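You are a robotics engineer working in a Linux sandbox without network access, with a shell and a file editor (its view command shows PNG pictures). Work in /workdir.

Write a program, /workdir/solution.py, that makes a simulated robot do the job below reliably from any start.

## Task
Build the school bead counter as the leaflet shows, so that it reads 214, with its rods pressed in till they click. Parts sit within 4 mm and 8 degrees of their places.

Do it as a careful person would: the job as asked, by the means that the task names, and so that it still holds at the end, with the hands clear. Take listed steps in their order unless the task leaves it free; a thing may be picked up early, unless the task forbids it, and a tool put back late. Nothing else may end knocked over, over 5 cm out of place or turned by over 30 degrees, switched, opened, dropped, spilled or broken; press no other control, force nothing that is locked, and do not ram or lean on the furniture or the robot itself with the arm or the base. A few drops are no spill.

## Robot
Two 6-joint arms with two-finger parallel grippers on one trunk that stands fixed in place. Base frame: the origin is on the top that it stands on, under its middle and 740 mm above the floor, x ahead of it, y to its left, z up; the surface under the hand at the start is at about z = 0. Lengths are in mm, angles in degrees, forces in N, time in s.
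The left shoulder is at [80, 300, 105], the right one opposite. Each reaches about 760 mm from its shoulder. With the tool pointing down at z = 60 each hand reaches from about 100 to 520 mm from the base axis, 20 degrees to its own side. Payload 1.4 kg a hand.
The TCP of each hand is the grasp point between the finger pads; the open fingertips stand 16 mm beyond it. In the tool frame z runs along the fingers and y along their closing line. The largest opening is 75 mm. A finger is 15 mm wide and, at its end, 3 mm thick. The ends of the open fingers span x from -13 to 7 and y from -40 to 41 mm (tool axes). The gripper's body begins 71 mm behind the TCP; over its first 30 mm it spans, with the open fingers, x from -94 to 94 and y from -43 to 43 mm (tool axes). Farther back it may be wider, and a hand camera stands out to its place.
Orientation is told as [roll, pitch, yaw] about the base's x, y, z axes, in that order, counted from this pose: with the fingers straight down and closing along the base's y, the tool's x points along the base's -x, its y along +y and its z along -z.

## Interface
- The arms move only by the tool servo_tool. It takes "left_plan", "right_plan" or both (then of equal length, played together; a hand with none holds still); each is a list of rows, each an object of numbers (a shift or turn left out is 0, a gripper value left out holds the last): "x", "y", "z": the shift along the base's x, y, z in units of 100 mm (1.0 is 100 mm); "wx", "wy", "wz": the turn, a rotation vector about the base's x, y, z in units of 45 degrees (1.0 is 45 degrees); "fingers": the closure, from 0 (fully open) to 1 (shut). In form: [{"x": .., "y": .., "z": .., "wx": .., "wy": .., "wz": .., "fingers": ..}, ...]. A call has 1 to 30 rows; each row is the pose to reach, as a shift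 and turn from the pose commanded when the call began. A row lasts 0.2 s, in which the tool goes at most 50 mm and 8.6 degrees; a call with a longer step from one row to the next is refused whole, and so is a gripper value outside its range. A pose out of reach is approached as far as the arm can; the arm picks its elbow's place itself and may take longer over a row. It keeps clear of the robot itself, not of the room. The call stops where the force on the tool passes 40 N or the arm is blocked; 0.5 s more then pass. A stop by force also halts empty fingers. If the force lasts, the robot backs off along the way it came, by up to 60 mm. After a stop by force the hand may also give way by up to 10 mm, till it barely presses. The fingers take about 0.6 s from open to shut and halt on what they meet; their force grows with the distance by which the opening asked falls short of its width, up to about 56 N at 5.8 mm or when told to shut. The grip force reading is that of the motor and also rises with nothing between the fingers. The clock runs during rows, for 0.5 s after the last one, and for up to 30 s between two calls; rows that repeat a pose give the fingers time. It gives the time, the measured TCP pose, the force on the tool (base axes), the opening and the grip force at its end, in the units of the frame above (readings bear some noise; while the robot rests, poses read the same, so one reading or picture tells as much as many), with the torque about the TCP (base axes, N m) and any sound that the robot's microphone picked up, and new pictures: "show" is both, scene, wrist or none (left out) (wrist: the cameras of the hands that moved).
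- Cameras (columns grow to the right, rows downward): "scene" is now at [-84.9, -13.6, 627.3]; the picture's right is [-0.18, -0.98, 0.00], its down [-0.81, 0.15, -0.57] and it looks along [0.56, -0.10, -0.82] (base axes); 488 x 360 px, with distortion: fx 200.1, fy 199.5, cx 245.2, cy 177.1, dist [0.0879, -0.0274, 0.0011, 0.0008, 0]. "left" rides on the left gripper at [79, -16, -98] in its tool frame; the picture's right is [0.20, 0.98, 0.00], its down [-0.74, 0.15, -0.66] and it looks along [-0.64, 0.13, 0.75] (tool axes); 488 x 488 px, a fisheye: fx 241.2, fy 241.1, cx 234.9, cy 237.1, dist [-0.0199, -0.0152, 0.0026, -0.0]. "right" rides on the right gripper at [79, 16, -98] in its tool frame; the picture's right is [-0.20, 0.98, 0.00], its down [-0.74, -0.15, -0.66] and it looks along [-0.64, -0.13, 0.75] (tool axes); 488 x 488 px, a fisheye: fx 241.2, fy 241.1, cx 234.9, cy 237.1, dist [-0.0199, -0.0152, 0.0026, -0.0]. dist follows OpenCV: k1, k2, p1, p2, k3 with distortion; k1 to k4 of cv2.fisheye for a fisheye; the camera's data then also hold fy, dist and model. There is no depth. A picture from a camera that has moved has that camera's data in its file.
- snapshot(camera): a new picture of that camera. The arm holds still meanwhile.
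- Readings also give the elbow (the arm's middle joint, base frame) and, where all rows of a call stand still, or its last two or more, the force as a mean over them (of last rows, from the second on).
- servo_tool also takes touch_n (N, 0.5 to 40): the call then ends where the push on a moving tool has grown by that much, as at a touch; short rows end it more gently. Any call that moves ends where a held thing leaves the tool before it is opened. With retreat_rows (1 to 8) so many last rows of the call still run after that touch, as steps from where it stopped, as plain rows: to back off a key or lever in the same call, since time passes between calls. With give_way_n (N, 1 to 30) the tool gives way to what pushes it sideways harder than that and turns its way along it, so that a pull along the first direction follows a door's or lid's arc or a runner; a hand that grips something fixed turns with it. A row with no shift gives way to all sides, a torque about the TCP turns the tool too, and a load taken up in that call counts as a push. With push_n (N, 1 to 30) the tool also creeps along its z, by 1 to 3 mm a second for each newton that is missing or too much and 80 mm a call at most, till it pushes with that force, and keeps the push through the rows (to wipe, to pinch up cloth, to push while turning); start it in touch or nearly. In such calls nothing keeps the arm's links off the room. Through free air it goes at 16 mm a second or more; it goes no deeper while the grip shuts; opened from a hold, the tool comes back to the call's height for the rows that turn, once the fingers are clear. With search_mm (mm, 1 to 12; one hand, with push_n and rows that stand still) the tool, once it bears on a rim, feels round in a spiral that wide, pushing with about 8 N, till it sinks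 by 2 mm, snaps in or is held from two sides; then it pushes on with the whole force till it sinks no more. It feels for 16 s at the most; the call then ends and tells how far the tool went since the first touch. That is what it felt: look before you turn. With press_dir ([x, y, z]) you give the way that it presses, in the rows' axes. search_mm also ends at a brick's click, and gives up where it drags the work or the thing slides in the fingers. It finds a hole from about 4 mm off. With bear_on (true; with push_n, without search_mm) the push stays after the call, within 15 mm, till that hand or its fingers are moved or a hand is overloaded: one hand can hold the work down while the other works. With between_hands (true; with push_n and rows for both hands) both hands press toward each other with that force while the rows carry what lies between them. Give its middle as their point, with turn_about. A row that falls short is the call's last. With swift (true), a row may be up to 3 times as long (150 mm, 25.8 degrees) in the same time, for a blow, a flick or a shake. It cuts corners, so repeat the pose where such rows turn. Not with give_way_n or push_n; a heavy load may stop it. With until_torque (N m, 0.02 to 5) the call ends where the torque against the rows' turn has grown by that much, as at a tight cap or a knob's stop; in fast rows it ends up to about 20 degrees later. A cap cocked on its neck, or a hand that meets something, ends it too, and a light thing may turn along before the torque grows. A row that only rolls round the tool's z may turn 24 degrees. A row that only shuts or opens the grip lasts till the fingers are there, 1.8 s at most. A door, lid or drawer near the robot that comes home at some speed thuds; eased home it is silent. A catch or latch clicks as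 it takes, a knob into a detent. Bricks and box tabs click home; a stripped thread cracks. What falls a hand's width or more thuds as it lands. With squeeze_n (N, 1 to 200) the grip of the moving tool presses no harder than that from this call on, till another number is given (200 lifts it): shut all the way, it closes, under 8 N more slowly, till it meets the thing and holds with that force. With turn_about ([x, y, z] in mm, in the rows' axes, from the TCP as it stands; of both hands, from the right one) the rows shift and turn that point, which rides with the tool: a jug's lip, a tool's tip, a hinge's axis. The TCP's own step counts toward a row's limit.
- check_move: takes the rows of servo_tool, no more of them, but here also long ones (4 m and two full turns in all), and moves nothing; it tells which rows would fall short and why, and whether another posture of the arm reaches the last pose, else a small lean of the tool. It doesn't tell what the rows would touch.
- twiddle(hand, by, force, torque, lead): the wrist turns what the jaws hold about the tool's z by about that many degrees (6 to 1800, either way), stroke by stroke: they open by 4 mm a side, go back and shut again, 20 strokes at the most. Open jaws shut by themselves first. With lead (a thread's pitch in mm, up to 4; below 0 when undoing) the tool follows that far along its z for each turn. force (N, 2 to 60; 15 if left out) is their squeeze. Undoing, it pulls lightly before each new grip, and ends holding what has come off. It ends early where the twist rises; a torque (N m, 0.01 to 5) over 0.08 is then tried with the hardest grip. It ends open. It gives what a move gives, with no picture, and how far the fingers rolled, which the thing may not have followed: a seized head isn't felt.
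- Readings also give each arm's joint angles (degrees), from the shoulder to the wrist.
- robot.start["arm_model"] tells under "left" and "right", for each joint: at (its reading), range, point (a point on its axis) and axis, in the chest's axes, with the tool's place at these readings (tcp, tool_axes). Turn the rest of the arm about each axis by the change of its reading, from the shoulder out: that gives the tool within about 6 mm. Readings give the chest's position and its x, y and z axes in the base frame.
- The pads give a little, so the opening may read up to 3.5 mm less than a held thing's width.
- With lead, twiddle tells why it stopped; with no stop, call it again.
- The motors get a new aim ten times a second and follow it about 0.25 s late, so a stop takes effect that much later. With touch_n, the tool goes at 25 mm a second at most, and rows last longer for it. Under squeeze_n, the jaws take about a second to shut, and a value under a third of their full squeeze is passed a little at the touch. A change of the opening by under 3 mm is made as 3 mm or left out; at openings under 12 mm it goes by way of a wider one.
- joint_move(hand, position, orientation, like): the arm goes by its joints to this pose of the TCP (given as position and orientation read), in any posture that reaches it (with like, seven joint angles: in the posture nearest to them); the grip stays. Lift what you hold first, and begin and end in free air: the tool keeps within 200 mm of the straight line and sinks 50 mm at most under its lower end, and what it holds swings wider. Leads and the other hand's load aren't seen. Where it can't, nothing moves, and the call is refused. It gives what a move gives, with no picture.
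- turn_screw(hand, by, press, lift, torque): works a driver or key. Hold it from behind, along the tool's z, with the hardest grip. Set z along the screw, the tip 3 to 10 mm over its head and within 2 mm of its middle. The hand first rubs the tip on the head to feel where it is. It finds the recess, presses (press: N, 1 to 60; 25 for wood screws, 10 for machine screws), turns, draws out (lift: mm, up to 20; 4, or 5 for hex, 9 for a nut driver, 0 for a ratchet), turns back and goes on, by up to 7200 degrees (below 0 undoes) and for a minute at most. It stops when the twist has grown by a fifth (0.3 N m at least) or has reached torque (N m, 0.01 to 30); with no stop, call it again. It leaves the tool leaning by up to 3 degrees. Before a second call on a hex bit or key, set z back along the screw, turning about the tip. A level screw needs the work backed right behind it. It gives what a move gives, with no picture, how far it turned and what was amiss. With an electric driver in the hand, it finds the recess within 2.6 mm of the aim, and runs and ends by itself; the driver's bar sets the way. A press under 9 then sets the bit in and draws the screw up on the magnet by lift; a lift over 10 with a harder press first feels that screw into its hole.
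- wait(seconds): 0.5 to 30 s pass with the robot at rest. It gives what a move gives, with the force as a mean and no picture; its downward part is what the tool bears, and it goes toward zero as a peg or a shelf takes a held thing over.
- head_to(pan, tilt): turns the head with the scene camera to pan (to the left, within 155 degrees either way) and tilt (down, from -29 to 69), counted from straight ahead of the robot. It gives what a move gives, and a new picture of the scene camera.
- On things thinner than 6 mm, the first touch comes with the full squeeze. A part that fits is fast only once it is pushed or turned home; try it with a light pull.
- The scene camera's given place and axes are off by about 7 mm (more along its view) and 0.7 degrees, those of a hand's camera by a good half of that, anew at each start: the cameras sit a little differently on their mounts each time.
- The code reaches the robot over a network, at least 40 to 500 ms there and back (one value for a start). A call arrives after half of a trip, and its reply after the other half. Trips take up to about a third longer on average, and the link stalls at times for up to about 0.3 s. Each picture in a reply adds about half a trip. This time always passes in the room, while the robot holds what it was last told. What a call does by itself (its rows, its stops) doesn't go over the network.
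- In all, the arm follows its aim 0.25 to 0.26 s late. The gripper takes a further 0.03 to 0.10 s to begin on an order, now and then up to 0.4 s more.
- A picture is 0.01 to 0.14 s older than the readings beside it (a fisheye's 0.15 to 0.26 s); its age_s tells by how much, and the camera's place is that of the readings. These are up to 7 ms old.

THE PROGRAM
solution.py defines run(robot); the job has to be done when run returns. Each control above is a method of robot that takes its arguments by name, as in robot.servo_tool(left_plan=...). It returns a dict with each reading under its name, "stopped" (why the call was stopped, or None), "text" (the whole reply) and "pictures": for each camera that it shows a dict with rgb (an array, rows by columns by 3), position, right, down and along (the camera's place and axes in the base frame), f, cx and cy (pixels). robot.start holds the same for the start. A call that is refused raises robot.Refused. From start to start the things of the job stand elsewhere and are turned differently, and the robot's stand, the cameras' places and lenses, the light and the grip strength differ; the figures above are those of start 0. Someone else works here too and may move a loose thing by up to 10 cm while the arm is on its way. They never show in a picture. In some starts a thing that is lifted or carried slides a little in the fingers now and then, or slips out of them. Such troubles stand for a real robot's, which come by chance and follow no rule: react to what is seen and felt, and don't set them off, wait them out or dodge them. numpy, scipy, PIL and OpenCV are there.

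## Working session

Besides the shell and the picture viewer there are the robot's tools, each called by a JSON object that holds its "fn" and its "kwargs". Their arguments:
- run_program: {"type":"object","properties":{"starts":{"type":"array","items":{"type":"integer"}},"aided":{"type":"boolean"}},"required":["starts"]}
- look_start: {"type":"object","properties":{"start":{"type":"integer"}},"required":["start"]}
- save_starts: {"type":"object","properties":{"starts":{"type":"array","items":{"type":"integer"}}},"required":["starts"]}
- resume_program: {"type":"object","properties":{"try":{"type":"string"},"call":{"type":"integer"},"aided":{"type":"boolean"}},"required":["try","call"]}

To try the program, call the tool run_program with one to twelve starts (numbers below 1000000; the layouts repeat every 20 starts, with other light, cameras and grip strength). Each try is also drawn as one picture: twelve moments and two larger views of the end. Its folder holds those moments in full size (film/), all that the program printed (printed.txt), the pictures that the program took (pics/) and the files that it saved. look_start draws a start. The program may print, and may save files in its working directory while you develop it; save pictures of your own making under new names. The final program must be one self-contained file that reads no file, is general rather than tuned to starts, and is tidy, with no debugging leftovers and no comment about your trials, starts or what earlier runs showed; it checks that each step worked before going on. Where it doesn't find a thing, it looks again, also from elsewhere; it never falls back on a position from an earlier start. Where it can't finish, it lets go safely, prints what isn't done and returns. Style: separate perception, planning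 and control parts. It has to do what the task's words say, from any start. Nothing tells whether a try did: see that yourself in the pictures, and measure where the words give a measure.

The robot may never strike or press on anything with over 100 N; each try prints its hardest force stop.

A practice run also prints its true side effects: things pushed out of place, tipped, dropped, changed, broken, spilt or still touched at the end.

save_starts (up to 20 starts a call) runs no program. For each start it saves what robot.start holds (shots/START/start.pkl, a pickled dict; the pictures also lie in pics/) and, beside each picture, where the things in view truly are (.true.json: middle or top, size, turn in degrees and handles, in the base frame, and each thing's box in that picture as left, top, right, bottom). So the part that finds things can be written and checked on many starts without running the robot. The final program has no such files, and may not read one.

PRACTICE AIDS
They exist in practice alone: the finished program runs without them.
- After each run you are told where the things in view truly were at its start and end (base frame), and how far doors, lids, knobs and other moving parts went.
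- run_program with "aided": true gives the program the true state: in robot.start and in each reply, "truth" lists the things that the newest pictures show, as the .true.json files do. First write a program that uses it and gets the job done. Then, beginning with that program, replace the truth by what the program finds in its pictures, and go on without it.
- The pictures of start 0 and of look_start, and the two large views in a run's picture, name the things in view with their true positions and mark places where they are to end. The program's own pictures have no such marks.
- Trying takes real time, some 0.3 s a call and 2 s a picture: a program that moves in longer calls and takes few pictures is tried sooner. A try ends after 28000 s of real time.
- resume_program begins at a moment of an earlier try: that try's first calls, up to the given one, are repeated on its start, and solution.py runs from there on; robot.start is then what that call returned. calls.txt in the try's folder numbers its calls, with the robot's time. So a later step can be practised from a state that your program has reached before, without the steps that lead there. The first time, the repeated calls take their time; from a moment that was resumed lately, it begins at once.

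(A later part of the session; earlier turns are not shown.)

```bash
cd /workdir; cat src/50_control.py src/60_task.py
```

```text
# ======================================================================================
# Control
# ======================================================================================

class Setback(Exception):
    """A step didn't work, and may be tried again."""


def reading_of(reply, side):
    roll, pitch, yaw = reply[side + "_orientation"]
    return frame(reply[side + "_position"], rotation(EZ * yaw) @ rotation(EY * pitch) @ rotation(EX * roll) @ TOOL_DOWN)


def rows_between(start, poses):
    """The rows of a plan that leads from start through the poses."""
    rows, last = [], np.zeros(3)
    for pose in poses:
        turn = turn_of(pose[:3, :3] @ start[:3, :3].T)
        last = min(turn, turn - 360 * unit(turn), key=lambda option: np.linalg.norm(option - last))
        change = np.r_[(pose[:3, 3] - start[:3, 3]) / 100, last / 45]
        rows.append(dict(zip(("x", "y", "z", "wx", "wy", "wz"), change.tolist())))
    return rows


class Hand:
    """Moves one arm to true poses, and keeps its model in step with the readings.

    aim is the reading that was last asked for. In free air it is set to the present reading before
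    each move, which takes out sag; in touch it is kept, so that the strain of the soft arm is known.
    """
    MOUNT_SIGMA = [3.3, 2.5, 3.3, 0.4, 0.4, 0.4]
    STIFFNESS = np.array([1.5, 1.5, 1.45, 0.4, 0.4, 0.4])
    MOST_ROWS = 22
    MOST_LAG = 24.0
    MOST_STRAIN = 16.0

    def __init__(self, robot, belief, side):
        start = robot.start
        self.robot, self.side = robot, side
        self.aim = reading_of(start, side)
        self.arm = Arm(belief, side, np.add(start["chest position"], start["arm_model"][side]["point"][0]), self.aim)
        self.arm.opening = start[side + "_grip_width"]
        self.mount = inverse(self.aim) @ picture_pose(start["pictures"][side])
        self.camera = Camera(belief, self.mount, self.MOUNT_SIGMA, self.arm)
        self.fingers = Fingers(belief, self.arm)
        fit_parts(View(start["pictures"][side], self.camera, self.fingers), [self.fingers])
        self.sounds, self.leaning = "", False

    def view(self):
        picture = self.robot.snapshot(camera=self.side)["pictures"][self.side]
        self.arm.moved_to(picture_pose(picture) @ inverse(self.mount))
        return View(picture, self.camera, self.fingers)

    def clears_robot(self, readings):
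        """Whether the arm could go through these readings without meeting the robot itself."""
        reply = self.robot.check_move(**{self.side + "_plan": rows_between(self.arm.reading, readings)})
        return "would meet" not in reply["text"]

    def _play(self, readings, stride=38.0, opening=None):
        """Asks for these readings in turn, in rows no longer than stride."""
        steps = []
        for a, b in zip([self.aim] + readings, readings):
            distance, angle = gap_between(a, b)
            count = int(max(1, np.ceil(distance / stride), np.ceil(angle / 7.5)))
            steps += [between(a, b, (i + 1) / count) for i in range(count)]
        grip = {} if opening is None else {"fingers": 1 - opening / WIDEST}
        for first in range(0, len(steps), self.MOST_ROWS):
            batch = steps[first:first + self.MOST_ROWS]
            reply = self.robot.servo_tool(**{self.side + "_plan": [{**row, **grip} for row in rows_between(self.aim, batch)]})
            self.arm.moved_to(reading_of(reply, self.side))
            self.arm.opening = reply[self.side + "_grip_width"]
            self.sounds += reply.get("heard") or ""
            self.leaning = "leant on" in reply["text"]
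            self.aim = self.arm.reading if reply["stopped"] or "out of reach" in reply["text"] else batch[-1]
            if reply["stopped"]:
                raise Setback(f"the {self.side} arm was stopped: {reply['stopped']}")

    def follow(self, poses, stride=38.0, opening=None):
        """Goes through free air."""
        self.aim = self.arm.reading
        self._play([self.arm.reading_for(pose) for pose in poses], stride, opening)
        if gap_between(poses[-1], self.arm.pose())[0] > self.MOST_LAG:
            raise Setback(f"the {self.side} arm is held up")

    def settle(self, pose, tolerance, point=(0, 0, 0)):
        """Goes through free air till a point of the tool's frame is within tolerance of its place, or nearly."""
        strain = np.zeros(3)
        for tries_left in range(7, -1, -1):
            now = self.arm.pose()
            miss, angle = apply(pose, point) - apply(now, point), gap_between(now, pose)[1]
            excess = np.linalg.norm(miss * [1, 1, 0.6]) - tolerance
            if (excess < 0 and angle < 1.0) or (excess < 2.5 and not tries_left):
                self.aim = self.arm.reading
                return
            self.follow([pose if angle > 0.6 else shifted(now, miss)], 12.0)
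            strain += self.aim[:3, 3] - self.arm.reading[:3, 3]
            if self.leaning or np.linalg.norm(strain) > self.MOST_STRAIN:
                break
        self.aim = shifted(self.arm.reading, strain)
        raise Setback(f"the {self.side} hand doesn't get to its place")

    def push(self, pose, stride, force=0.0):
        """Goes on in touch; with force, asks each joint for as much more as it yields when pressing down so hard."""
        joints = self.arm.joints_for(pose)
        tool, points, axes = self.arm.kinematics.chain(joints)
        torques = np.sum(axes * np.cross(tool[:3, 3] - points, -force * EZ), 1) / 1000
        self._play([self.arm.kinematics.chain(joints + torques / self.STIFFNESS)[0]] * 2, stride)

    def relax(self):
        """Takes back the strain of a push."""
        self._play([self.arm.reading] * 2, 10.0)

    def set_fingers(self, opening):
        self._play([self.aim], opening=opening)

    def spans(self, part):
        """Whether the fingers stand as far apart as the part is wide."""
        return -4.0 < self.arm.opening - 2 * part.half[1] < 0.3


class Worker:
    """The skills of the two hands: looking, travelling, picking up and mating."""
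    HEAD_SIGMA = [8.0, 8.0, 8.0, 0.9, 0.9, 0.9]
    NUDGES = [(0, 0), (0, 0), (2, 0), (-2, 0), (0, 2), (0, -2), (4, 0), (-4, 0)]
    MOST_CHECKS = 50

    def __init__(self, robot):
        self.robot, belief = robot, Belief()
        self.hands = [Hand(robot, belief, side) for side in ("right", "left")]
        self.head = Camera(belief, picture_pose(robot.start["pictures"]["scene"]), self.HEAD_SIGMA)
        self.scene = Scene(belief)
        self.planner = Planner(self.scene, [hand.arm for hand in self.hands])
        self.busy, self.goal = self.hands[0], None

    # ---- Travelling

    def engage(self, arm):
        """Returns the hand of this arm, once the other one has made way."""
        if arm is not self.busy.arm:
            self.park(self.busy)
            self.busy = next(hand for hand in self.hands if hand.arm is arm)
        return self.busy

    def rise(self, hand):
        column = self.planner.column(hand.arm, hand.arm.pose())
        if column[-1][2, 3] > column[0][2, 3] + 6:
            hand.follow(column[1:])

    def travel(self, hand, pose, short=0.0, opening=None):
        """Goes up, across at cruising height, and down to short above a pose."""
        self.engage(hand.arm)
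        self.rise(hand)
        self.goal, column = pose, self.planner.column(hand.arm, pose)
        legs = self.planner.cruise(hand.arm, hand.arm.pose(), column[-1])
        if legs is None:
            raise Setback(f"the {hand.side} arm has no clear way")
        hand.follow([step for leg in legs for step in leg + leg[-1:]], 45.0, opening)
        descent = [step for step in column[-2::-1] if step[2, 3] >= pose[2, 3] + short]
        if descent:
            hand.follow(descent)

    def park(self, hand):
        self.busy = hand
        if gap_between(hand.arm.pose(), self.planner.home(hand.arm))[0] > 30:
            self.travel(hand, self.planner.home(hand.arm))

    def first_in_reach(self, options):
        """The best of these grips or stances that keeps clear of the robot itself, with leeway if possible, or None."""
        options = sorted(options, key=lambda option: -option.score)[:self.MOST_CHECKS]
        for leeway, option in itertools.product((10.0, 3.0), options):
            hand = self.engage(option.arm)
            if hand.clears_robot(self.planner.trial_route(option.arm, option.pose(-option.depth), leeway)):
                return option
        return None

    def recover(self):
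        """After a setback, takes the strain off the working hand and draws it up."""
        hand = self.busy
        if self.goal is not None:
            self.planner.failed_at.append((hand.arm, self.goal))
        self.goal = None
        hand.relax()
        self._has_lost_load(hand)
        self.rise(hand)

    # ---- Looking

    def head_view(self):
        return View(self.robot.snapshot(camera="scene")["pictures"]["scene"], self.head)

    def _has_lost_load(self, hand):
        part = hand.arm.load
        if part is None or hand.spans(part):
            return False
        self.scene.set_down(part, part.position(), lost=True)
        return True

    def check_load(self, hand):
        part = hand.arm.load
        if self._has_lost_load(hand):
            raise Setback(f"the {part.name} has slipped out of the fingers")

    def look(self, hand, *wanted, around=None):
        """Takes a picture with a hand's camera; returns whether it confirms all the wanted parts."""
        self.check_load(hand)
        confirmed = self.scene.observe(hand.view(), wanted, around)
        return all(part in confirmed for part in wanted)

    def go_to_lookout(self, hands, target, facing=None):
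        """Brings the one of these hands that has the best view over a target; returns it, or None."""
        options = [(score + 3 * (hand is self.busy), hand, pose)
                   for hand in hands for score, pose in self.planner.lookouts(hand.arm, target, facing)]
        if not options:
            return None
        _, hand, pose = max(options, key=lambda option: option[0])
        self.travel(hand, pose)
        self.planner.looked_from.append((hand.arm, pose))
        return hand

    def inspect(self, part, target, facing=None):
        """Looks for a part around a target, from a lookout that hasn't been used yet if possible."""
        hand = self.go_to_lookout(self.hands, target, facing)
        return hand is not None and self.look(hand, part, around=target)

    def locate(self, part):
        """Searches for a lost part: with the head's camera, at its last place, and then all over the table."""
        self.scene.overview(self.head_view())
        near = part.position() if part.known else self.busy.arm.pose()[:3, 3]
        return any(self.inspect(part, target) for target in [near] * part.known + self.planner.search_points(near))

    def need(self, part):
        if part.lost and not self.locate(part):
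            raise Setback(f"the {part.name} isn't to be found")

    def confirm(self, part):
        """Whether a part shows where it has just been left, from here or else from other sides."""
        return self.look(self.busy, part) or any(self.inspect(part, part.position()) for _ in range(3))

    def calibrate(self, hand, target):
        """Lets a hand's camera learn from the base and the beads how its arm truly stands."""
        for _ in range(3):
            view = self.go_to_lookout([hand], target) and hand.view()
            if view and self.scene.calibrate(view):
                self.scene.observe(view)
                return
        raise Setback(f"the {hand.side} camera doesn't recognise the parts")

    def _still_holds(self, hand, anchor, option, planned):
        """Looks at the part that a grip or stance refers to; returns whether that is still about as planned."""
        self.look(hand, anchor)
        if anchor.lost:
            raise Setback(f"the {anchor.name} isn't where it was")
        distance, angle = gap_between(planned, option.pose())
        return distance < 15 and angle < 5

    # ---- Picking up and putting down

    def _choose_grip(self, parts, seat):
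        """A grip on one of the parts that brings it to the seat, or else to a place where it can be gripped anew."""
        if all(part.root().lost for part in parts):
            self.need(parts[0].root())
        parts = sorted((part for part in parts if not part.root().lost),
                       key=lambda part: (part.lost, np.linalg.norm(part.position() - seat.pose()[:3, 3])))
        for direct, part in itertools.product((True, False), parts):
            grip = self.first_in_reach(self.planner.grips(part, [seat] if direct else self.planner.relay_places(part, seat)))
            if grip:
                return grip
        raise Setback(f"there is no way to grip the {parts[0].name}")

    def pick(self, grip):
        hand, part, planned = self.engage(grip.arm), grip.part, grip.pose()
        self.travel(hand, planned, 60.0 if isinstance(part, Rod) else 45.0, grip.opening)
        for gap, tolerance in ((18.0, 2.0), (0.0, 1.0)):
            if not self._still_holds(hand, part.root(), grip, planned):
                raise Setback(f"the {part.name} lies otherwise than planned")
            hand.settle(grip.pose(gap), tolerance)
        hand.set_fingers(0.0)
        if not hand.spans(part):
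            hand.set_fingers(grip.opening)
            part.lost = True
            raise Setback(f"the fingers have missed the {part.name}")
        self.scene.grasped(hand.arm, part)
        return hand

    def let_go(self, hand, seat):
        """Opens the fingers on a part that is at its seat, and draws the hand up."""
        hand.relax()
        hand.set_fingers(hand.arm.load.OPENINGS[-1])
        self.scene.released(hand.arm, seat)
        self.rise(hand)

    def put_down(self, hand, places):
        """Leaves the held part at the first of these resting places that it can be brought to."""
        part = hand.arm.load
        stance = next(filter(None, (self.first_in_reach(self.planner.stances(hand.arm, place)) for place in places)), None)
        if stance is None:
            raise Setback(f"there is no way to put the {part.name} down")
        self.travel(hand, stance.pose(), 35.0)
        if stance.depth:
            self.mate(hand, stance)
        else:
            self.look(hand)
            hand.settle(stance.pose(3.0), 1.5)
        hand.push(stance.pose(-stance.depth - 2.0), 3.0)
        self.let_go(hand, stance.seat)
        self.look(hand, part)

    def bring(self, parts, seat):
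        """Brings one of the parts high over the seat, with a change of grip on the way if need be; returns the stance."""
        for _ in range(5):
            hand = next((hand for hand in self.hands if hand.arm.load in parts), None) or self.pick(self._choose_grip(parts, seat))
            stance = self.first_in_reach(self.planner.stances(hand.arm, seat))
            if stance is None:
                self.put_down(hand, self.planner.relay_places(hand.arm.load, seat))
                continue
            planned = stance.pose()
            self.travel(hand, planned, CRUISE)
            if self._still_holds(hand, self.scene.base, stance, planned):
                return stance
        raise Setback(f"there is no way to bring the {parts[0].name} to its place")

    # ---- Mating

    def _line_up(self, hand, stance, planned):
        """Comes down in steps till a picture shows the part just over its seat."""
        for gap in (18.0, 5.0, 5.0, 5.0):
            hand.settle(stance.pose(gap), 2.0 if gap > 5 else 1.5, stance.end())
            if not self._still_holds(hand, stance.seat.body.root(), stance, planned):
                raise Setback(f"the {stance.part.name} or its seat has shifted")
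            if gap_between(hand.arm.pose(), stance.pose(5.0))[0] < 3.5:
                break

    def mate(self, hand, stance):
        """Starts the held part into its seat, and feels that it goes in."""
        part, seat, planned = stance.part, stance.seat, stance.pose()
        for nudge in self.NUDGES:
            self._line_up(hand, stance, planned)
            nudge = rotation(EZ * bearing(-stance.pose()[:3, 0])) @ [*nudge, 0.0]
            hand.settle(shifted(stance.pose(3.0), nudge), 0.6, stance.end())
            hand.push(shifted(stance.pose(-part.PROBE), nudge), 4.0)
            self.check_load(hand)
            if -seat.gap(part) > part.ENTERED:
                self.scene.entered(part, seat)
                return
            self.scene.missed(part, seat)
            hand.push(shifted(stance.pose(8.0), nudge), 6.0)
        raise Setback(f"the {part.name} doesn't go in")


class Assembly:
    """The steps of the leaflet."""
    ATTEMPTS = 8

    def __init__(self, robot):
        self.robot, self.worker = robot, Worker(robot)
        self.scene, self.base = self.worker.scene, self.worker.scene.base

    def survey(self):
        """Finds the base and the beads, and calibrates both arms on them."""
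        worker, scene = self.worker, self.scene
        right, left = worker.hands
        scene.first_overview(View(self.robot.start["pictures"]["scene"], worker.head))
        if self.base.lost or sum(not bead.lost for bead in scene.beads) < 3:
            worker.park(left)
            worker.park(right)
            scene.first_overview(worker.head_view())
        beads = [bead.position() for bead in scene.beads if not bead.lost]
        if self.base.lost or not beads:
            raise Setback("the base and the beads aren't to be seen")
        worker.rise(right)
        worker.busy = left
        worker.calibrate(left, np.mean(beads, 0))
        worker.calibrate(right, self.base.position())
        scene.anchor(right.arm)

    def read_labels(self):
        """Looks at the base's long sides till it is clear which rod counts the hundreds."""
        base = self.base
        for side in (1, -1, 1, -1):
            self.worker.need(base)
            if abs(base.sense) < 3:
                self.worker.inspect(base, apply(base.pose(), side * base.half[1] * EY), side * base.pose()[:3, 1])
        if abs(base.sense) < 2:
            raise Setback("the labels on the base can't be read")

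    def fit_rod(self, hole):
        worker, scene, base = self.worker, self.scene, self.base
        worker.need(base)
        worker.need(scene.rod_tray)
        if not (scene.holder.known or worker.inspect(scene.holder, scene.rod_tray.position())):
            raise Setback("the rods aren't to be seen")
        seat = Seat(base, frame(base.mouth(hole) + Rod.half[2] * EZ), base.HOLE_DEPTH, hole)
        stance = worker.bring([rod for rod in scene.rods if rod not in base.rods], seat)
        hand, rod = worker.busy, stance.part
        hand.sounds = ""
        worker.mate(hand, stance)
        for force in (17.0, 25.0, 33.0):
            if "snap" not in hand.sounds:
                hand.push(stance.pose(-seat.depth), 6.0, force)
        if "snap" not in hand.sounds:
            hand.relax()
            if not worker.look(hand, base, rod) or seat.gap(rod) > 1.5 - seat.depth:
                raise Setback("the rod hasn't clicked")
        worker.let_go(hand, seat)
        worker.look(hand, rod)

    def _check_seated(self, part, seat):
        """Makes sure that a part shows in the counter, or else that it lies nowhere else."""
        if not self.worker.confirm(part):
            self.scene.set_down(part, part.position(), lost=True)
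            if self.worker.locate(part):
                raise Setback(f"the {part.name} has fallen off")
            self.base.attach(part, seat.hole)

    def thread_bead(self, column):
        worker, base = self.worker, self.base
        worker.need(base)
        hole = base.hole_of(column)
        seat = Seat(base.rods[hole], frame((Rod.half[2] + Bead.half[2]) * EZ), 40.0, hole)
        stance = worker.bring(self.scene.loose_beads(COLUMNS[column][0]), seat)
        hand = worker.busy
        worker.mate(hand, stance)
        hand.push(stance.pose(-worker.planner.free_depth(stance, 70.0)), 10.0)
        worker.let_go(hand, seat)
        self._check_seated(stance.part, seat)

    def fit_rail(self):
        worker, rail, seat = self.worker, self.scene.rail, RailSeat(self.base)
        worker.need(self.base)
        stance = worker.bring([rail], seat)
        hand = worker.busy
        worker.mate(hand, stance)
        hand.push(stance.pose(-seat.depth), 4.0, 6.0)
        worker.let_go(hand, seat)
        self._check_seated(rail, seat)
        ends = apply(rail.local_pose(), [self.base.PITCH * EX, -self.base.PITCH * EX])
        if ends[:, 2].max() > self.base.place_for(rail)[2] + 3.5:
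            raise Setback("the rail doesn't sit on all three rods")

    def steps(self):
        """Yields each step's name and action, in the leaflet's order."""
        yield "finding the parts", self.survey
        yield "reading the labels", self.read_labels
        for hole in sorted(range(3), key=lambda hole: -apply(self.base.pose(), self.base.mouth(hole))[1]):
            yield "pressing in a rod", functools.partial(self.fit_rod, hole)
        for column, (colour, count) in enumerate(COLUMNS):
            for _ in range(count):
                yield f"threading a {colour} bead", functools.partial(self.thread_bead, column)
        yield "setting the rail on", self.fit_rail

    def attempt(self, name, action):
        """Tries a step till it works; returns whether it did."""
        for count in range(self.ATTEMPTS):
            try:
                if count:
                    self.worker.recover()
                action()
                return True
            except (Setback, self.robot.Refused) as setback:
                print(f"{name}: {setback}")
        return False

    def clear_hands(self):
        """Puts down what is still held, and parks both hands."""
        worker = self.worker
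        worker.busy.relax()
        for hand in sorted(worker.hands, key=lambda hand: hand is not worker.busy):
            if hand.arm.load:
                worker.put_down(hand, worker.planner.resting_places(hand.arm.load))
            worker.park(hand)


def run(robot):
    assembly = Assembly(robot)
    for name, action in assembly.steps():
        if not assembly.attempt(name, action):
            print(f"Not done: {name}, and the steps after it.")
            break
    else:
        print("The bead counter is built and reads 214.")
    if not assembly.attempt("clearing the hands", assembly.clear_hands):
        print("Not done: clearing the hands.")
```

```bash
cd /workdir; cat src/30_vision.py
```

```text
# ======================================================================================
# Perception
# ======================================================================================

def ramp(values, low, high):
    return np.clip((values - low) / (high - low), 0, 1).astype(np.float32)


def picture_pose(picture):
    left, _, right = np.linalg.svd(np.array([picture["right"], picture["down"], picture["along"]], float).T)
    return frame(picture["position"], left @ right)


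class Camera(Body):
    """A camera with the error of its mount, and the colour that the table's wood has in it."""

    def __init__(self, *args):
        super().__init__(*args)
        self.wood = np.array([122.0, 105.0, 79.0])

    def learn_wood(self, rgb):
        pixels = cv2.resize(rgb, None, fx=0.25, fy=0.25, interpolation=cv2.INTER_AREA).reshape(-1, 3) + 1.0
        warm, yellow = np.log(pixels[:, 0] / pixels[:, 1]), np.log(pixels[:, 1] / pixels[:, 2])
        wooden = (warm > 0.05) & (warm < 0.45) & (yellow > 0.15) & (yellow < 0.6) & (pixels[:, 1] > 40)
        if wooden.mean() > 0.08:
            ratios = np.exp([np.median(warm[wooden]), 0.0, -np.median(yellow[wooden])])
            self.wood = np.median(pixels[wooden, 1]) * ratios


class View:
    """One picture: its lens, its colours relative to the wood, and where the gripper hides it."""

    def __init__(self, picture, camera, fingers=None):
        self.camera, self.fingers = camera, fingers
        self.focal = np.array([picture["f"], picture.get("fy", picture["f"])], float)
        self.centre = np.array([picture["cx"], picture["cy"]], float)
        self.distortion = np.array(picture.get("dist", np.zeros(5)), float)
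        self.fisheye = picture.get("model") == "fisheye"
        rgb = np.ascontiguousarray(picture["rgb"])
        camera.learn_wood(rgb)
        self.image = cv2.GaussianBlur((rgb / camera.wood).astype(np.float32), (0, 0), 0.6)
        self.maps = self._colour_maps()
        self.lens = np.ones(rgb.shape[:2], np.float32)
        if self.fisheye:
            rows, columns = np.indices(rgb.shape[:2])
            self.lens = (np.hypot(columns - self.centre[0], rows - self.centre[1]) < 245).astype(np.float32)
        self.open = self.lens * (1 - self._gripper_mask())

    def _colour_maps(self):
        red, green, blue = np.moveaxis(np.log(cv2.GaussianBlur(self.image, (0, 0), 0.5) + 0.04), 2, 0)
        a, b, light = red - green, green - blue, self.image.mean(2)
        lit = ramp(self.image.max(2), 0.15, 0.3)
        return {
            "red": ramp(a, 0.15, 0.4) * ramp(b - 0.3 * a, 0.1, -0.05) * lit,
            "yellow": ramp(b, 0.2, 0.45) * ramp(np.abs(a), 0.35, 0.2) * lit,
            "green": ramp(a, -0.25, -0.5) * ramp(b, -0.27, -0.12) * lit,
            "blue": ramp(a + b, -0.65, -1.0) * ramp(b, -0.38, -0.55) * lit,
            "white": ramp(np.hypot(a + 0.19, b + 0.3), 0.24, 0.14) * ramp(light, 0.6, 0.9),
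            "wood": ramp(np.hypot(a, 0.7 * b), 0.22, 0.14) * lit,
            "cloth": ramp(np.hypot(a + 0.19, b + 0.3), 0.25, 0.35) * ramp(a, -0.15, -0.25) * lit,
            "dark": ramp(light, 1.1, 0.2),
            "light": light,
        }

    def _gripper_mask(self):
        mask = np.zeros(self.lens.shape, np.uint8)
        if self.fingers is not None:
            for cloud in self.fingers.hulls():
                dense = np.vstack([(cloud[:, None] * share + cloud * (1 - share)).reshape(-1, 3) for share in (0.25, 0.5)])
                pixels = self.project(apply(self.fingers.pose(), dense))
                cv2.fillConvexPoly(mask, cv2.convexHull(np.round(pixels).astype(np.int32)), 1)
        return cv2.dilate(mask, cv2.getStructuringElement(cv2.MORPH_ELLIPSE, (5, 5)))

    def eye(self):
        return self.camera.position()

    def project(self, points):
        x, y, z = np.moveaxis(apply(inverse(self.camera.pose()), points), -1, 0)
        k = self.distortion
        if self.fisheye:
            radius = np.hypot(x, y) + 1e-9
            angle = np.minimum(np.arctan2(radius, z), 1.5)
            scale = angle * np.polyval([k[3], k[2], k[1], k[0], 1], angle ** 2) / radius
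            return np.stack([x * scale, y * scale], -1) * self.focal + self.centre
        x, y = x / np.maximum(z, 1), y / np.maximum(z, 1)
        square = x * x + y * y
        scale = np.polyval([k[4], k[1], k[0], 1], np.minimum(square, 3.0))
        return np.stack([x * scale + 2 * k[2] * x * y + k[3] * (square + 2 * x * x),
                         y * scale + k[2] * (square + 2 * y * y) + 2 * k[3] * x * y], -1) * self.focal + self.centre

    def slopes(self, points):
        """How the pixels of points (n x 3) change with the points: n x 2 x 3."""
        pixels = self.project(points[:, None] + np.vstack([np.zeros(3), 0.1 * np.eye(3)]))
        return np.swapaxes(pixels[:, 1:] - pixels[:, :1], 1, 2) / 0.1

    @staticmethod
    def sample(image, pixels, mode=cv2.INTER_LINEAR):
        pixels = np.atleast_2d(pixels).astype(np.float32)
        grid = pixels.reshape(len(pixels), -1, 2)
        return cv2.remap(image, grid[..., 0], grid[..., 1], mode).reshape(pixels.shape[:-1] + image.shape[2:])

    def shows(self, points, solids, margin=1.5):
        """Which points are in the picture and hidden neither by the gripper nor by one of the solids."""
        shown, eye = self.sample(self.open, self.project(points)) > 0.99, self.eye()
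        for solid in solids:
            shown &= ~solid.hides(eye, points, margin)
        return shown


class Plan:
    """A view redrawn from above, as if everything lay at one height."""

    def __init__(self, view, low, high, z, step):
        self.view, self.step = view, step
        xs, ys = (np.arange(a, b, step) for a, b in zip(low[:2], high[:2]))
        self.points = np.stack(np.broadcast_arrays(xs[:, None], ys[None, :], float(z)), -1)
        self._pixels = view.project(self.points)
        self.open = view.sample(view.open, self._pixels)

    def of(self, name):
        return self.view.sample(self.view.maps[name], self._pixels)

    def image(self):
        return self.view.sample(self.view.image, self._pixels)

    def ring_mean(self, values, inner, outer):
        """The mean of the visible values between two radii round each point; unseen ones count a little, as 0."""
        reach = np.arange(-np.ceil(outer / self.step), np.ceil(outer / self.step) + 1) * self.step
        radii = np.hypot(reach[:, None], reach)
        kernel = ((radii >= inner) & (radii <= outer)).astype(np.float32)
        seen = cv2.filter2D(0.25 + 0.75 * self.open, -1, kernel, borderType=cv2.BORDER_REPLICATE)
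        return cv2.filter2D(values * self.open, -1, kernel, borderType=cv2.BORDER_REPLICATE) / seen

    def peaks(self, score, least, apart):
        """The points at which the score peaks, best first."""
        score, found = score.copy(), []
        while score.max() > least and len(found) < 30:
            point = self.points[np.unravel_index(score.argmax(), score.shape)]
            found.append(point)
            score[np.linalg.norm(self.points - point, axis=-1) < apart] = -1
        return found


WORK_LOW, WORK_HIGH = np.array([40.0, -600.0]), np.array([450.0, 450.0])
LEAST_SAMPLES = 14


def find_beads(view, colour, low=WORK_LOW, high=WORK_HIGH, hidden=()):
    """The places of the beads of one colour that lie on the table or in a tray."""
    plan = Plan(view, low, high, 9.0, 1.5)
    member = plan.of(colour)
    for solid in hidden:
        member = member * ~solid.hides(view.eye(), plan.points, 2.0)
    score = plan.ring_mean(member, 7.5, 15.5) - 1.2 * plan.ring_mean(member, 21, 27)
    return plan.peaks(score - 0.25 * plan.ring_mean(member, 0, 3), 0.3, 29)


def find_holes(view, around):
    """The places of dark holes in wood near a point at the height of the base's top."""
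    plan = Plan(view, around - 130, around + 130, 2 * Base.half[2] - 1.4, 1.0)
    light = plan.of("light")
    score = 1 - plan.ring_mean(light, 0, 4) / (plan.ring_mean(light, 8, 12) + 1e-3)
    return plan.peaks(score * (plan.ring_mean(plan.of("wood"), 9, 16) > 0.8) * plan.open, 0.3, 20)


def find_rectangles(view, half, z, colour, low=WORK_LOW, high=WORK_HIGH, step=2.5):
    """Rectangles at height z with sharp sides and this colour, as (score, position, heading), best first."""
    middle = np.append((low[:2] + high[:2]) / 2, z)
    radius = np.linalg.norm(high[:2] - low[:2]) / 2 + np.hypot(*half[:2])
    plan = Plan(view, middle - radius, middle + radius, z, step)
    member = plan.of(colour)
    if colour == "wood":
        light = cv2.GaussianBlur(plan.of("light"), (0, 0), 1.0)
        member = member * ramp(light / (cv2.GaussianBlur(light, (0, 0), 70 / step) + 1e-3), 0.95, 1.3)
    layers = np.dstack([np.log(plan.image() + 0.1), member])
    seen = cv2.erode(plan.open, np.ones((3, 3)))
    size, pivot = len(seen), (radius / step, radius / step)
    long, wide = (int(round(h / step)) for h in half[:2])
    found = []
    for heading in np.arange(0, 180, 3.0):
        warp = cv2.getRotationMatrix2D(pivot, heading, 1.0)
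        warp = cv2.invertAffineTransform(warp)
        turned, visible = cv2.warpAffine(layers, warp, (size, size)), cv2.warpAffine(seen, warp, (size, size))
        sides = []
        for axis, offset, box in ((0, long, (2 * wide - 1, 1)), (1, wide, (1, 2 * long - 1))):
            change = (np.roll(turned[..., :3], 1, axis) - np.roll(turned[..., :3], -1, axis)) * visible[..., None]
            sharp = cv2.blur(np.minimum(np.abs(cv2.blur(change, tuple(min(n, 5) for n in box))).max(2), 0.25), box) / 0.25
            sides += [np.roll(sharp, sign * offset, axis) for sign in (1, -1)]
        inner, outer = (2 * wide - 1, 2 * long - 1), (2 * wide + 9, 2 * long + 9)
        inside, around = (cv2.boxFilter(turned[..., 3] * visible, -1, box, normalize=False) for box in (inner, outer))
        contrast = inside / np.prod(inner) - (around - inside) / (np.prod(outer) - np.prod(inner))
        score = 0.5 * contrast + 0.35 * np.mean(sides, 0) + 0.15 * np.min(sides, 0)
        for _ in range(3):
            row, column = np.unravel_index(score.argmax(), score.shape)
            position = middle + rotation(EZ * heading) @ [row * step - radius, column * step - radius, 0]
            if np.all(position[:2] > low[:2]) and np.all(position[:2] < high[:2]):
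                found.append((score[row, column], position, heading))
            score[max(0, row - long):row + long, max(0, column - wide):column + wide] = -1
    distinct = []
    for candidate in sorted(found, key=lambda c: -c[0]):
        if all(np.linalg.norm(candidate[1] - other[1]) > half[1] for other in distinct):
            distinct.append(candidate)
    return distinct


def pixel_jacobian(view, body, points):
    """How the pixels of points that ride with a body change with the belief: n x 2 x size."""
    slopes = view.slopes(points)
    return np.concatenate([slopes, np.cross(points[:, None], slopes)], 2) @ (body.twists() - view.camera.twists())


def match_marks(view, marks, spots):
    """Brings a roughly known camera into line with known points.

    marks are (kind, body, point in the body's frame) and spots are (kind, pixel); the largest set of
    pairs that fits the belief is used. Returns the number of pairs.
    """
    belief = view.camera.belief

    def predict():
        points = [apply(body.pose(), point)[None] for _, body, point in marks]
        jacobian = np.concatenate([pixel_jacobian(view, mark[1], point) for mark, point in zip(marks, points)])
        return view.project(np.vstack(points)), jacobian

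    pixels, jacobian = predict()
    flat = jacobian.reshape(-1, len(belief.mean))
    spread = flat @ belief.cov @ flat.T + 2.0 ** 2 * np.eye(len(flat))
    pairs = [(i, j) for i, mark in enumerate(marks) for j, spot in enumerate(spots) if mark[0] == spot[0]]

    def surprise(chosen):
        rows = np.ravel([(2 * i, 2 * i + 1) for i, _ in chosen])
        miss = np.ravel([spots[j][1] - pixels[i] for i, j in chosen])
        return miss @ np.linalg.solve(spread[np.ix_(rows, rows)], miss)

    pairs = [pair for pair in pairs if surprise([pair]) < 25]
    best, best_score = [], 0.0
    for seed in itertools.combinations(pairs, 2):
        chosen = list(seed)
        if seed[0][0] == seed[1][0] or seed[0][1] == seed[1][1] or surprise(chosen) > 30:
            continue
        while True:
            free = [(surprise(chosen + [(i, j)]), (i, j)) for i, j in pairs if all(i != a and j != b for a, b in chosen)]
            if not free or min(free)[0] > surprise(chosen) + 12:
                break
            chosen.append(min(free)[1])
        if 15 * len(chosen) - surprise(chosen) > best_score:
            best, best_score = chosen, 15 * len(chosen) - surprise(chosen)
    if len(best) >= 3:
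        prior, rows = belief.save(), [i for i, _ in best]
        for _ in range(4):
            pixels, jacobian = predict()
            miss = (np.array([spots[j][1] for _, j in best]) - pixels[rows]).ravel()
            belief.correct(prior, jacobian[rows].reshape(len(miss), -1), miss, 1 / (2.5 ** 2 + miss ** 2))
    return len(best)


class Outline:
    """The visible outline of a part in a view, with the picture's edges across each of its samples."""
    STEP = 0.5

    def __init__(self, view, part, solids, alike=()):
        """solids may hide the part; against those in alike, which have its colour, it has no edge."""
        self.view, self.part = view, part
        pose, eye = part.pose(), view.eye()
        samples = part.outline(apply(inverse(pose), eye))
        if part is not view.fingers:
            points = apply(pose, samples[:, 0])
            shown = view.shows(points, solids)
            for solid in alike:
                shown &= ~solid.hides(eye, eye + 3 * (points - eye), 1.0)
            samples = samples[shown]
        self.local, self.outward = samples[:, 0], samples[:, 2]
        if len(self.local):
            slopes = view.slopes(self.points())
            along = unit(np.einsum("nij,nj->ni", slopes, samples[:, 1] @ pose[:3, :3].T))
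            outward = np.einsum("nij,nj->ni", slopes, self.outward @ pose[:3, :3].T)
            self.along, self.normals = along, unit(outward - along * np.sum(outward * along, 1, keepdims=True))
            self.scale = np.sum(outward * self.normals, 1)
            self.start = view.project(self.points())
            self.open = view.lens if part is view.fingers else view.open

    def points(self):
        return apply(self.part.pose(), self.local + self.part.belief.mean[self.part.swell] * self.outward)

    def offsets(self):
        """How far each sample has moved outward since the outline was taken."""
        return np.sum((self.view.project(self.points()) - self.start) * self.normals, 1)

    def jacobian(self):
        jacobian = np.einsum("ni,nij->nj", self.normals, pixel_jacobian(self.view, self.part, self.points()))
        jacobian[:, self.part.swell[0]] = self.scale
        return jacobian

    def support(self, on_edge):
        """The share of samples that lie on edges; a whole side of a box without any counts against it."""
        shares = [np.mean(on_edge)]
        if not self.part.is_round:
            sides = [self.outward @ out > 0.6 for out in (EX, -EX, EY, -EY)]
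            shares += [0.3 + 1.5 * np.mean(on_edge[side]) for side in sides if side.sum() >= 8]
        return min(shares)

    def scan(self, reach):
        """Offsets along the normals, and at each how strong an edge is there and how well it suits the part."""
        offsets = np.arange(-reach - 2.5, reach + 2.6, self.STEP)
        pixels = self.start[:, None] + offsets[:, None] * self.normals[:, None]
        colours = np.mean([self.view.sample(self.view.image, pixels + side * self.along[:, None], cv2.INTER_CUBIC)
                           for side in (-1.3, 0.0, 1.3)], 0)
        strength = np.linalg.norm(colours[:, 6:-4] - colours[:, 4:-6], axis=2)
        merit = np.sqrt(ramp(strength / (colours[:, 5:-5].mean(2) + 0.3), 0.012, 0.16))
        if self.part.colour:
            member = self.view.sample(self.view.maps[self.part.colour], pixels)
            merit *= np.maximum(ramp(member[:, :-10] - member[:, 10:], 0.05, 0.35), self.part.stray_merit)
        merit *= self.view.sample(self.open, pixels[:, 5:-5]) > 0.99
        return offsets[5:-5], strength, merit

    def edges(self, reach):
        """The sub-pixel offset and the merit of every edge along each normal (merit 0 where there is none)."""
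        offsets, strength, merit = self.scan(reach)
        before, here, after = strength[:, :-2], strength[:, 1:-1], strength[:, 2:]
        fraction = 0.5 * (before - after) / np.minimum(before - 2 * here + after, -1e-9)
        strongest = ndimage.maximum_filter1d(strength, 9, axis=1)[:, 1:-1]
        peak = (here >= before) & (here > after) & (here > 0.6 * strongest)
        return offsets[1:-1] + self.STEP * np.clip(fraction, -0.5, 0.5), merit[:, 1:-1] * peak

    def match(self, places, merit, width):
        """For each sample the way to its likeliest edge, the weight of that way, and whether it lies on the edge."""
        miss, rows = places - self.offsets()[:, None], np.arange(len(places))
        best = np.argmax(merit * np.exp(-0.5 * (miss / (1.5 * width)) ** 2), 1)
        miss, merit = miss[rows, best], merit[rows, best]
        weight = merit / (1 + (miss / width) ** 2) ** 2 / self.part.edge_sigma ** 2
        return miss, weight, (np.abs(miss) < np.maximum(1.0, 0.6 * self.scale)) & (merit > 0.25)


def likeliest_offsets(outlines, modes):
    """Searches the uncertain ways of outlines (modes: samples x ways, in pixels a sigma) for the best lie on edges."""
    reach, step = float(np.clip(np.ceil(3 * np.linalg.norm(modes, axis=1).max()), 3, 45)), Outline.STEP
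    merit = np.vstack([outline.edges(reach)[1] for outline in outlines])
    generator, rows = np.random.default_rng(0), np.arange(len(modes))
    tries = generator.normal(size=(1500, modes.shape[1])) * 1.2
    tries[0] = 0
    for width in (max(1.0, reach / 12), max(0.9, reach / 24), 0.8, 0.7):
        soft = np.minimum(ndimage.gaussian_filter1d(merit, width / step, axis=1) * (width / step * 2.5), 1)
        index = np.clip(np.round((tries @ modes.T + reach) / step).astype(int) - 1, 0, merit.shape[1] - 1)
        elite = tries[np.argsort(0.6 * np.sum(tries ** 2, 1) - soft[rows, index].sum(1))[:25]]
        jitter = np.minimum(0.6, width / np.sqrt(np.mean(modes ** 2, 0)))
        tries = np.vstack([elite, np.repeat(elite, 30, 0) + generator.normal(size=(750, modes.shape[1])) * jitter])
    return modes @ elite[0]


def fit_parts(view, parts, screens=lambda part: ((), ())):
    """Fits the outlines of a part and of what it carries to a view, and updates the belief.

    screens gives the solids that may hide a part, and those against which it has no edge. Returns
    the support of each part that shows enough of itself; that of the first one stands for all
    together, and the belief changes only where it is high enough.
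    """
    def trace():
        return [outline for outline in (Outline(view, part, *screens(part)) for part in parts) if len(outline.local) > 3]

    lead, belief, outlines = parts[0], parts[0].belief, trace()
    if sum(len(outline.local) for outline in outlines) < LEAST_SAMPLES:
        return {}
    before = belief.save()
    for outline in outlines:
        belief.fade(outline.part.swell, 0.7, outline.part.SWELL_SIGMA)
    prior, jacobian = belief.save(), np.vstack([outline.jacobian() for outline in outlines])
    values, vectors = np.linalg.eigh(jacobian @ belief.cov @ jacobian.T)
    if values[-1] > len(values) * 0.5 ** 2:
        modes = (vectors * np.sqrt(np.maximum(values, 1e-9)))[:, -5 - min(len(outlines), 4):]
        belief.correct(prior, jacobian, likeliest_offsets(outlines, modes), np.full(len(modes), 0.5))
    for width in (2.0, 1.2, 0.8):
        outlines = trace()
        if not outlines:
            belief.restore(before)
            return {}
        edges = [outline.edges(5.0) for outline in outlines]
        for _ in range(3):
            matches = [outline.match(*found, width) for outline, found in zip(outlines, edges)]
            miss, weight, on_edge = zip(*matches)
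            belief.correct(prior, np.vstack([outline.jacobian() for outline in outlines]), np.hstack(miss), np.hstack(weight))
    supports = {outline.part: outline.support(hits) for outline, hits in zip(outlines, on_edge) if len(hits) >= LEAST_SAMPLES - 3}
    supports[lead] = min(supports.get(lead, 1.0), np.mean(np.hstack(on_edge)) + 0.05 * (len(outlines) > 1))
    if supports[lead] < lead.least_support:
        belief.restore(before)
    return supports


def pin(view, part, points):
    """Ties a roughly placed part to the pixels at which these points of it now show."""
    points = apply(part.pose(), points)
    jacobian = pixel_jacobian(view, part, points).reshape(2 * len(points), -1)
    blur = np.maximum(1.0, 2.0 * np.linalg.norm(view.slopes(points), axis=2).ravel())
    part.belief.correct(part.belief.save(), jacobian, np.zeros(len(jacobian)), 1 / blur ** 2)


def read_labels(view, base, solids):
    """Evidence that the base's x runs from the red label to the green one (above 0) or the other way.

    The labels are on one long side, with the red one on the left of whoever faces them.
    """
    side = np.sign(apply(inverse(base.pose()), view.eye())[1])
    patch = np.array([[x, side * base.half[1], z] for x in np.linspace(-17, 17, 11) for z in (-6.0, -2.0, 2.0, 6.0)])
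    redness = []
    for x in (-base.PITCH, base.PITCH):
        points = apply(base.pose(), patch + x * EX)
        across = view.slopes(points[:1])[0] @ base.pose()[:3, ::2]
        height = 2 * base.half[2] * abs(np.linalg.det(across)) / np.linalg.norm(across[:, 0])
        points = points[view.shows(points, solids)]
        if len(points) < len(patch) / 2 or height < 6:
            return 0.0
        colours = np.log(view.sample(view.image, view.project(points)) + 0.03)
        redness.append(np.median(colours[:, 0] - colours[:, 1]))
    contrast = redness[0] - redness[1]
    if abs(contrast) > 0.5 and np.sign(contrast) == -side:
        return -3.0 * side
    return side * (2.0 if height > 9 else 1.0) if abs(contrast) < 0.15 else 0.0


def find_heaps(view):
    """Cylinders that cover the heaps of cloth on the table."""
    plan = Plan(view, WORK_LOW - [0, 200], WORK_HIGH + [50, 150], 30.0, 5.0)
    cloth = (plan.of("cloth") > 0.5).astype(np.uint8)
    cloth = cv2.morphologyEx(cloth, cv2.MORPH_OPEN, cv2.getStructuringElement(cv2.MORPH_ELLIPSE, (13, 13)))
    depth = cv2.distanceTransform(cloth, cv2.DIST_L2, 3) * plan.step
    heaps = []
    for point in plan.peaks(depth, 24, 40):
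        radius = depth[np.all(plan.points == point, -1)][0]
        heaps.append(Solid(frame(point * [1, 1, 0]), [0.7 * radius, 0.7 * radius, min(125.0, 2.5 * radius)], True))
    return heaps
```

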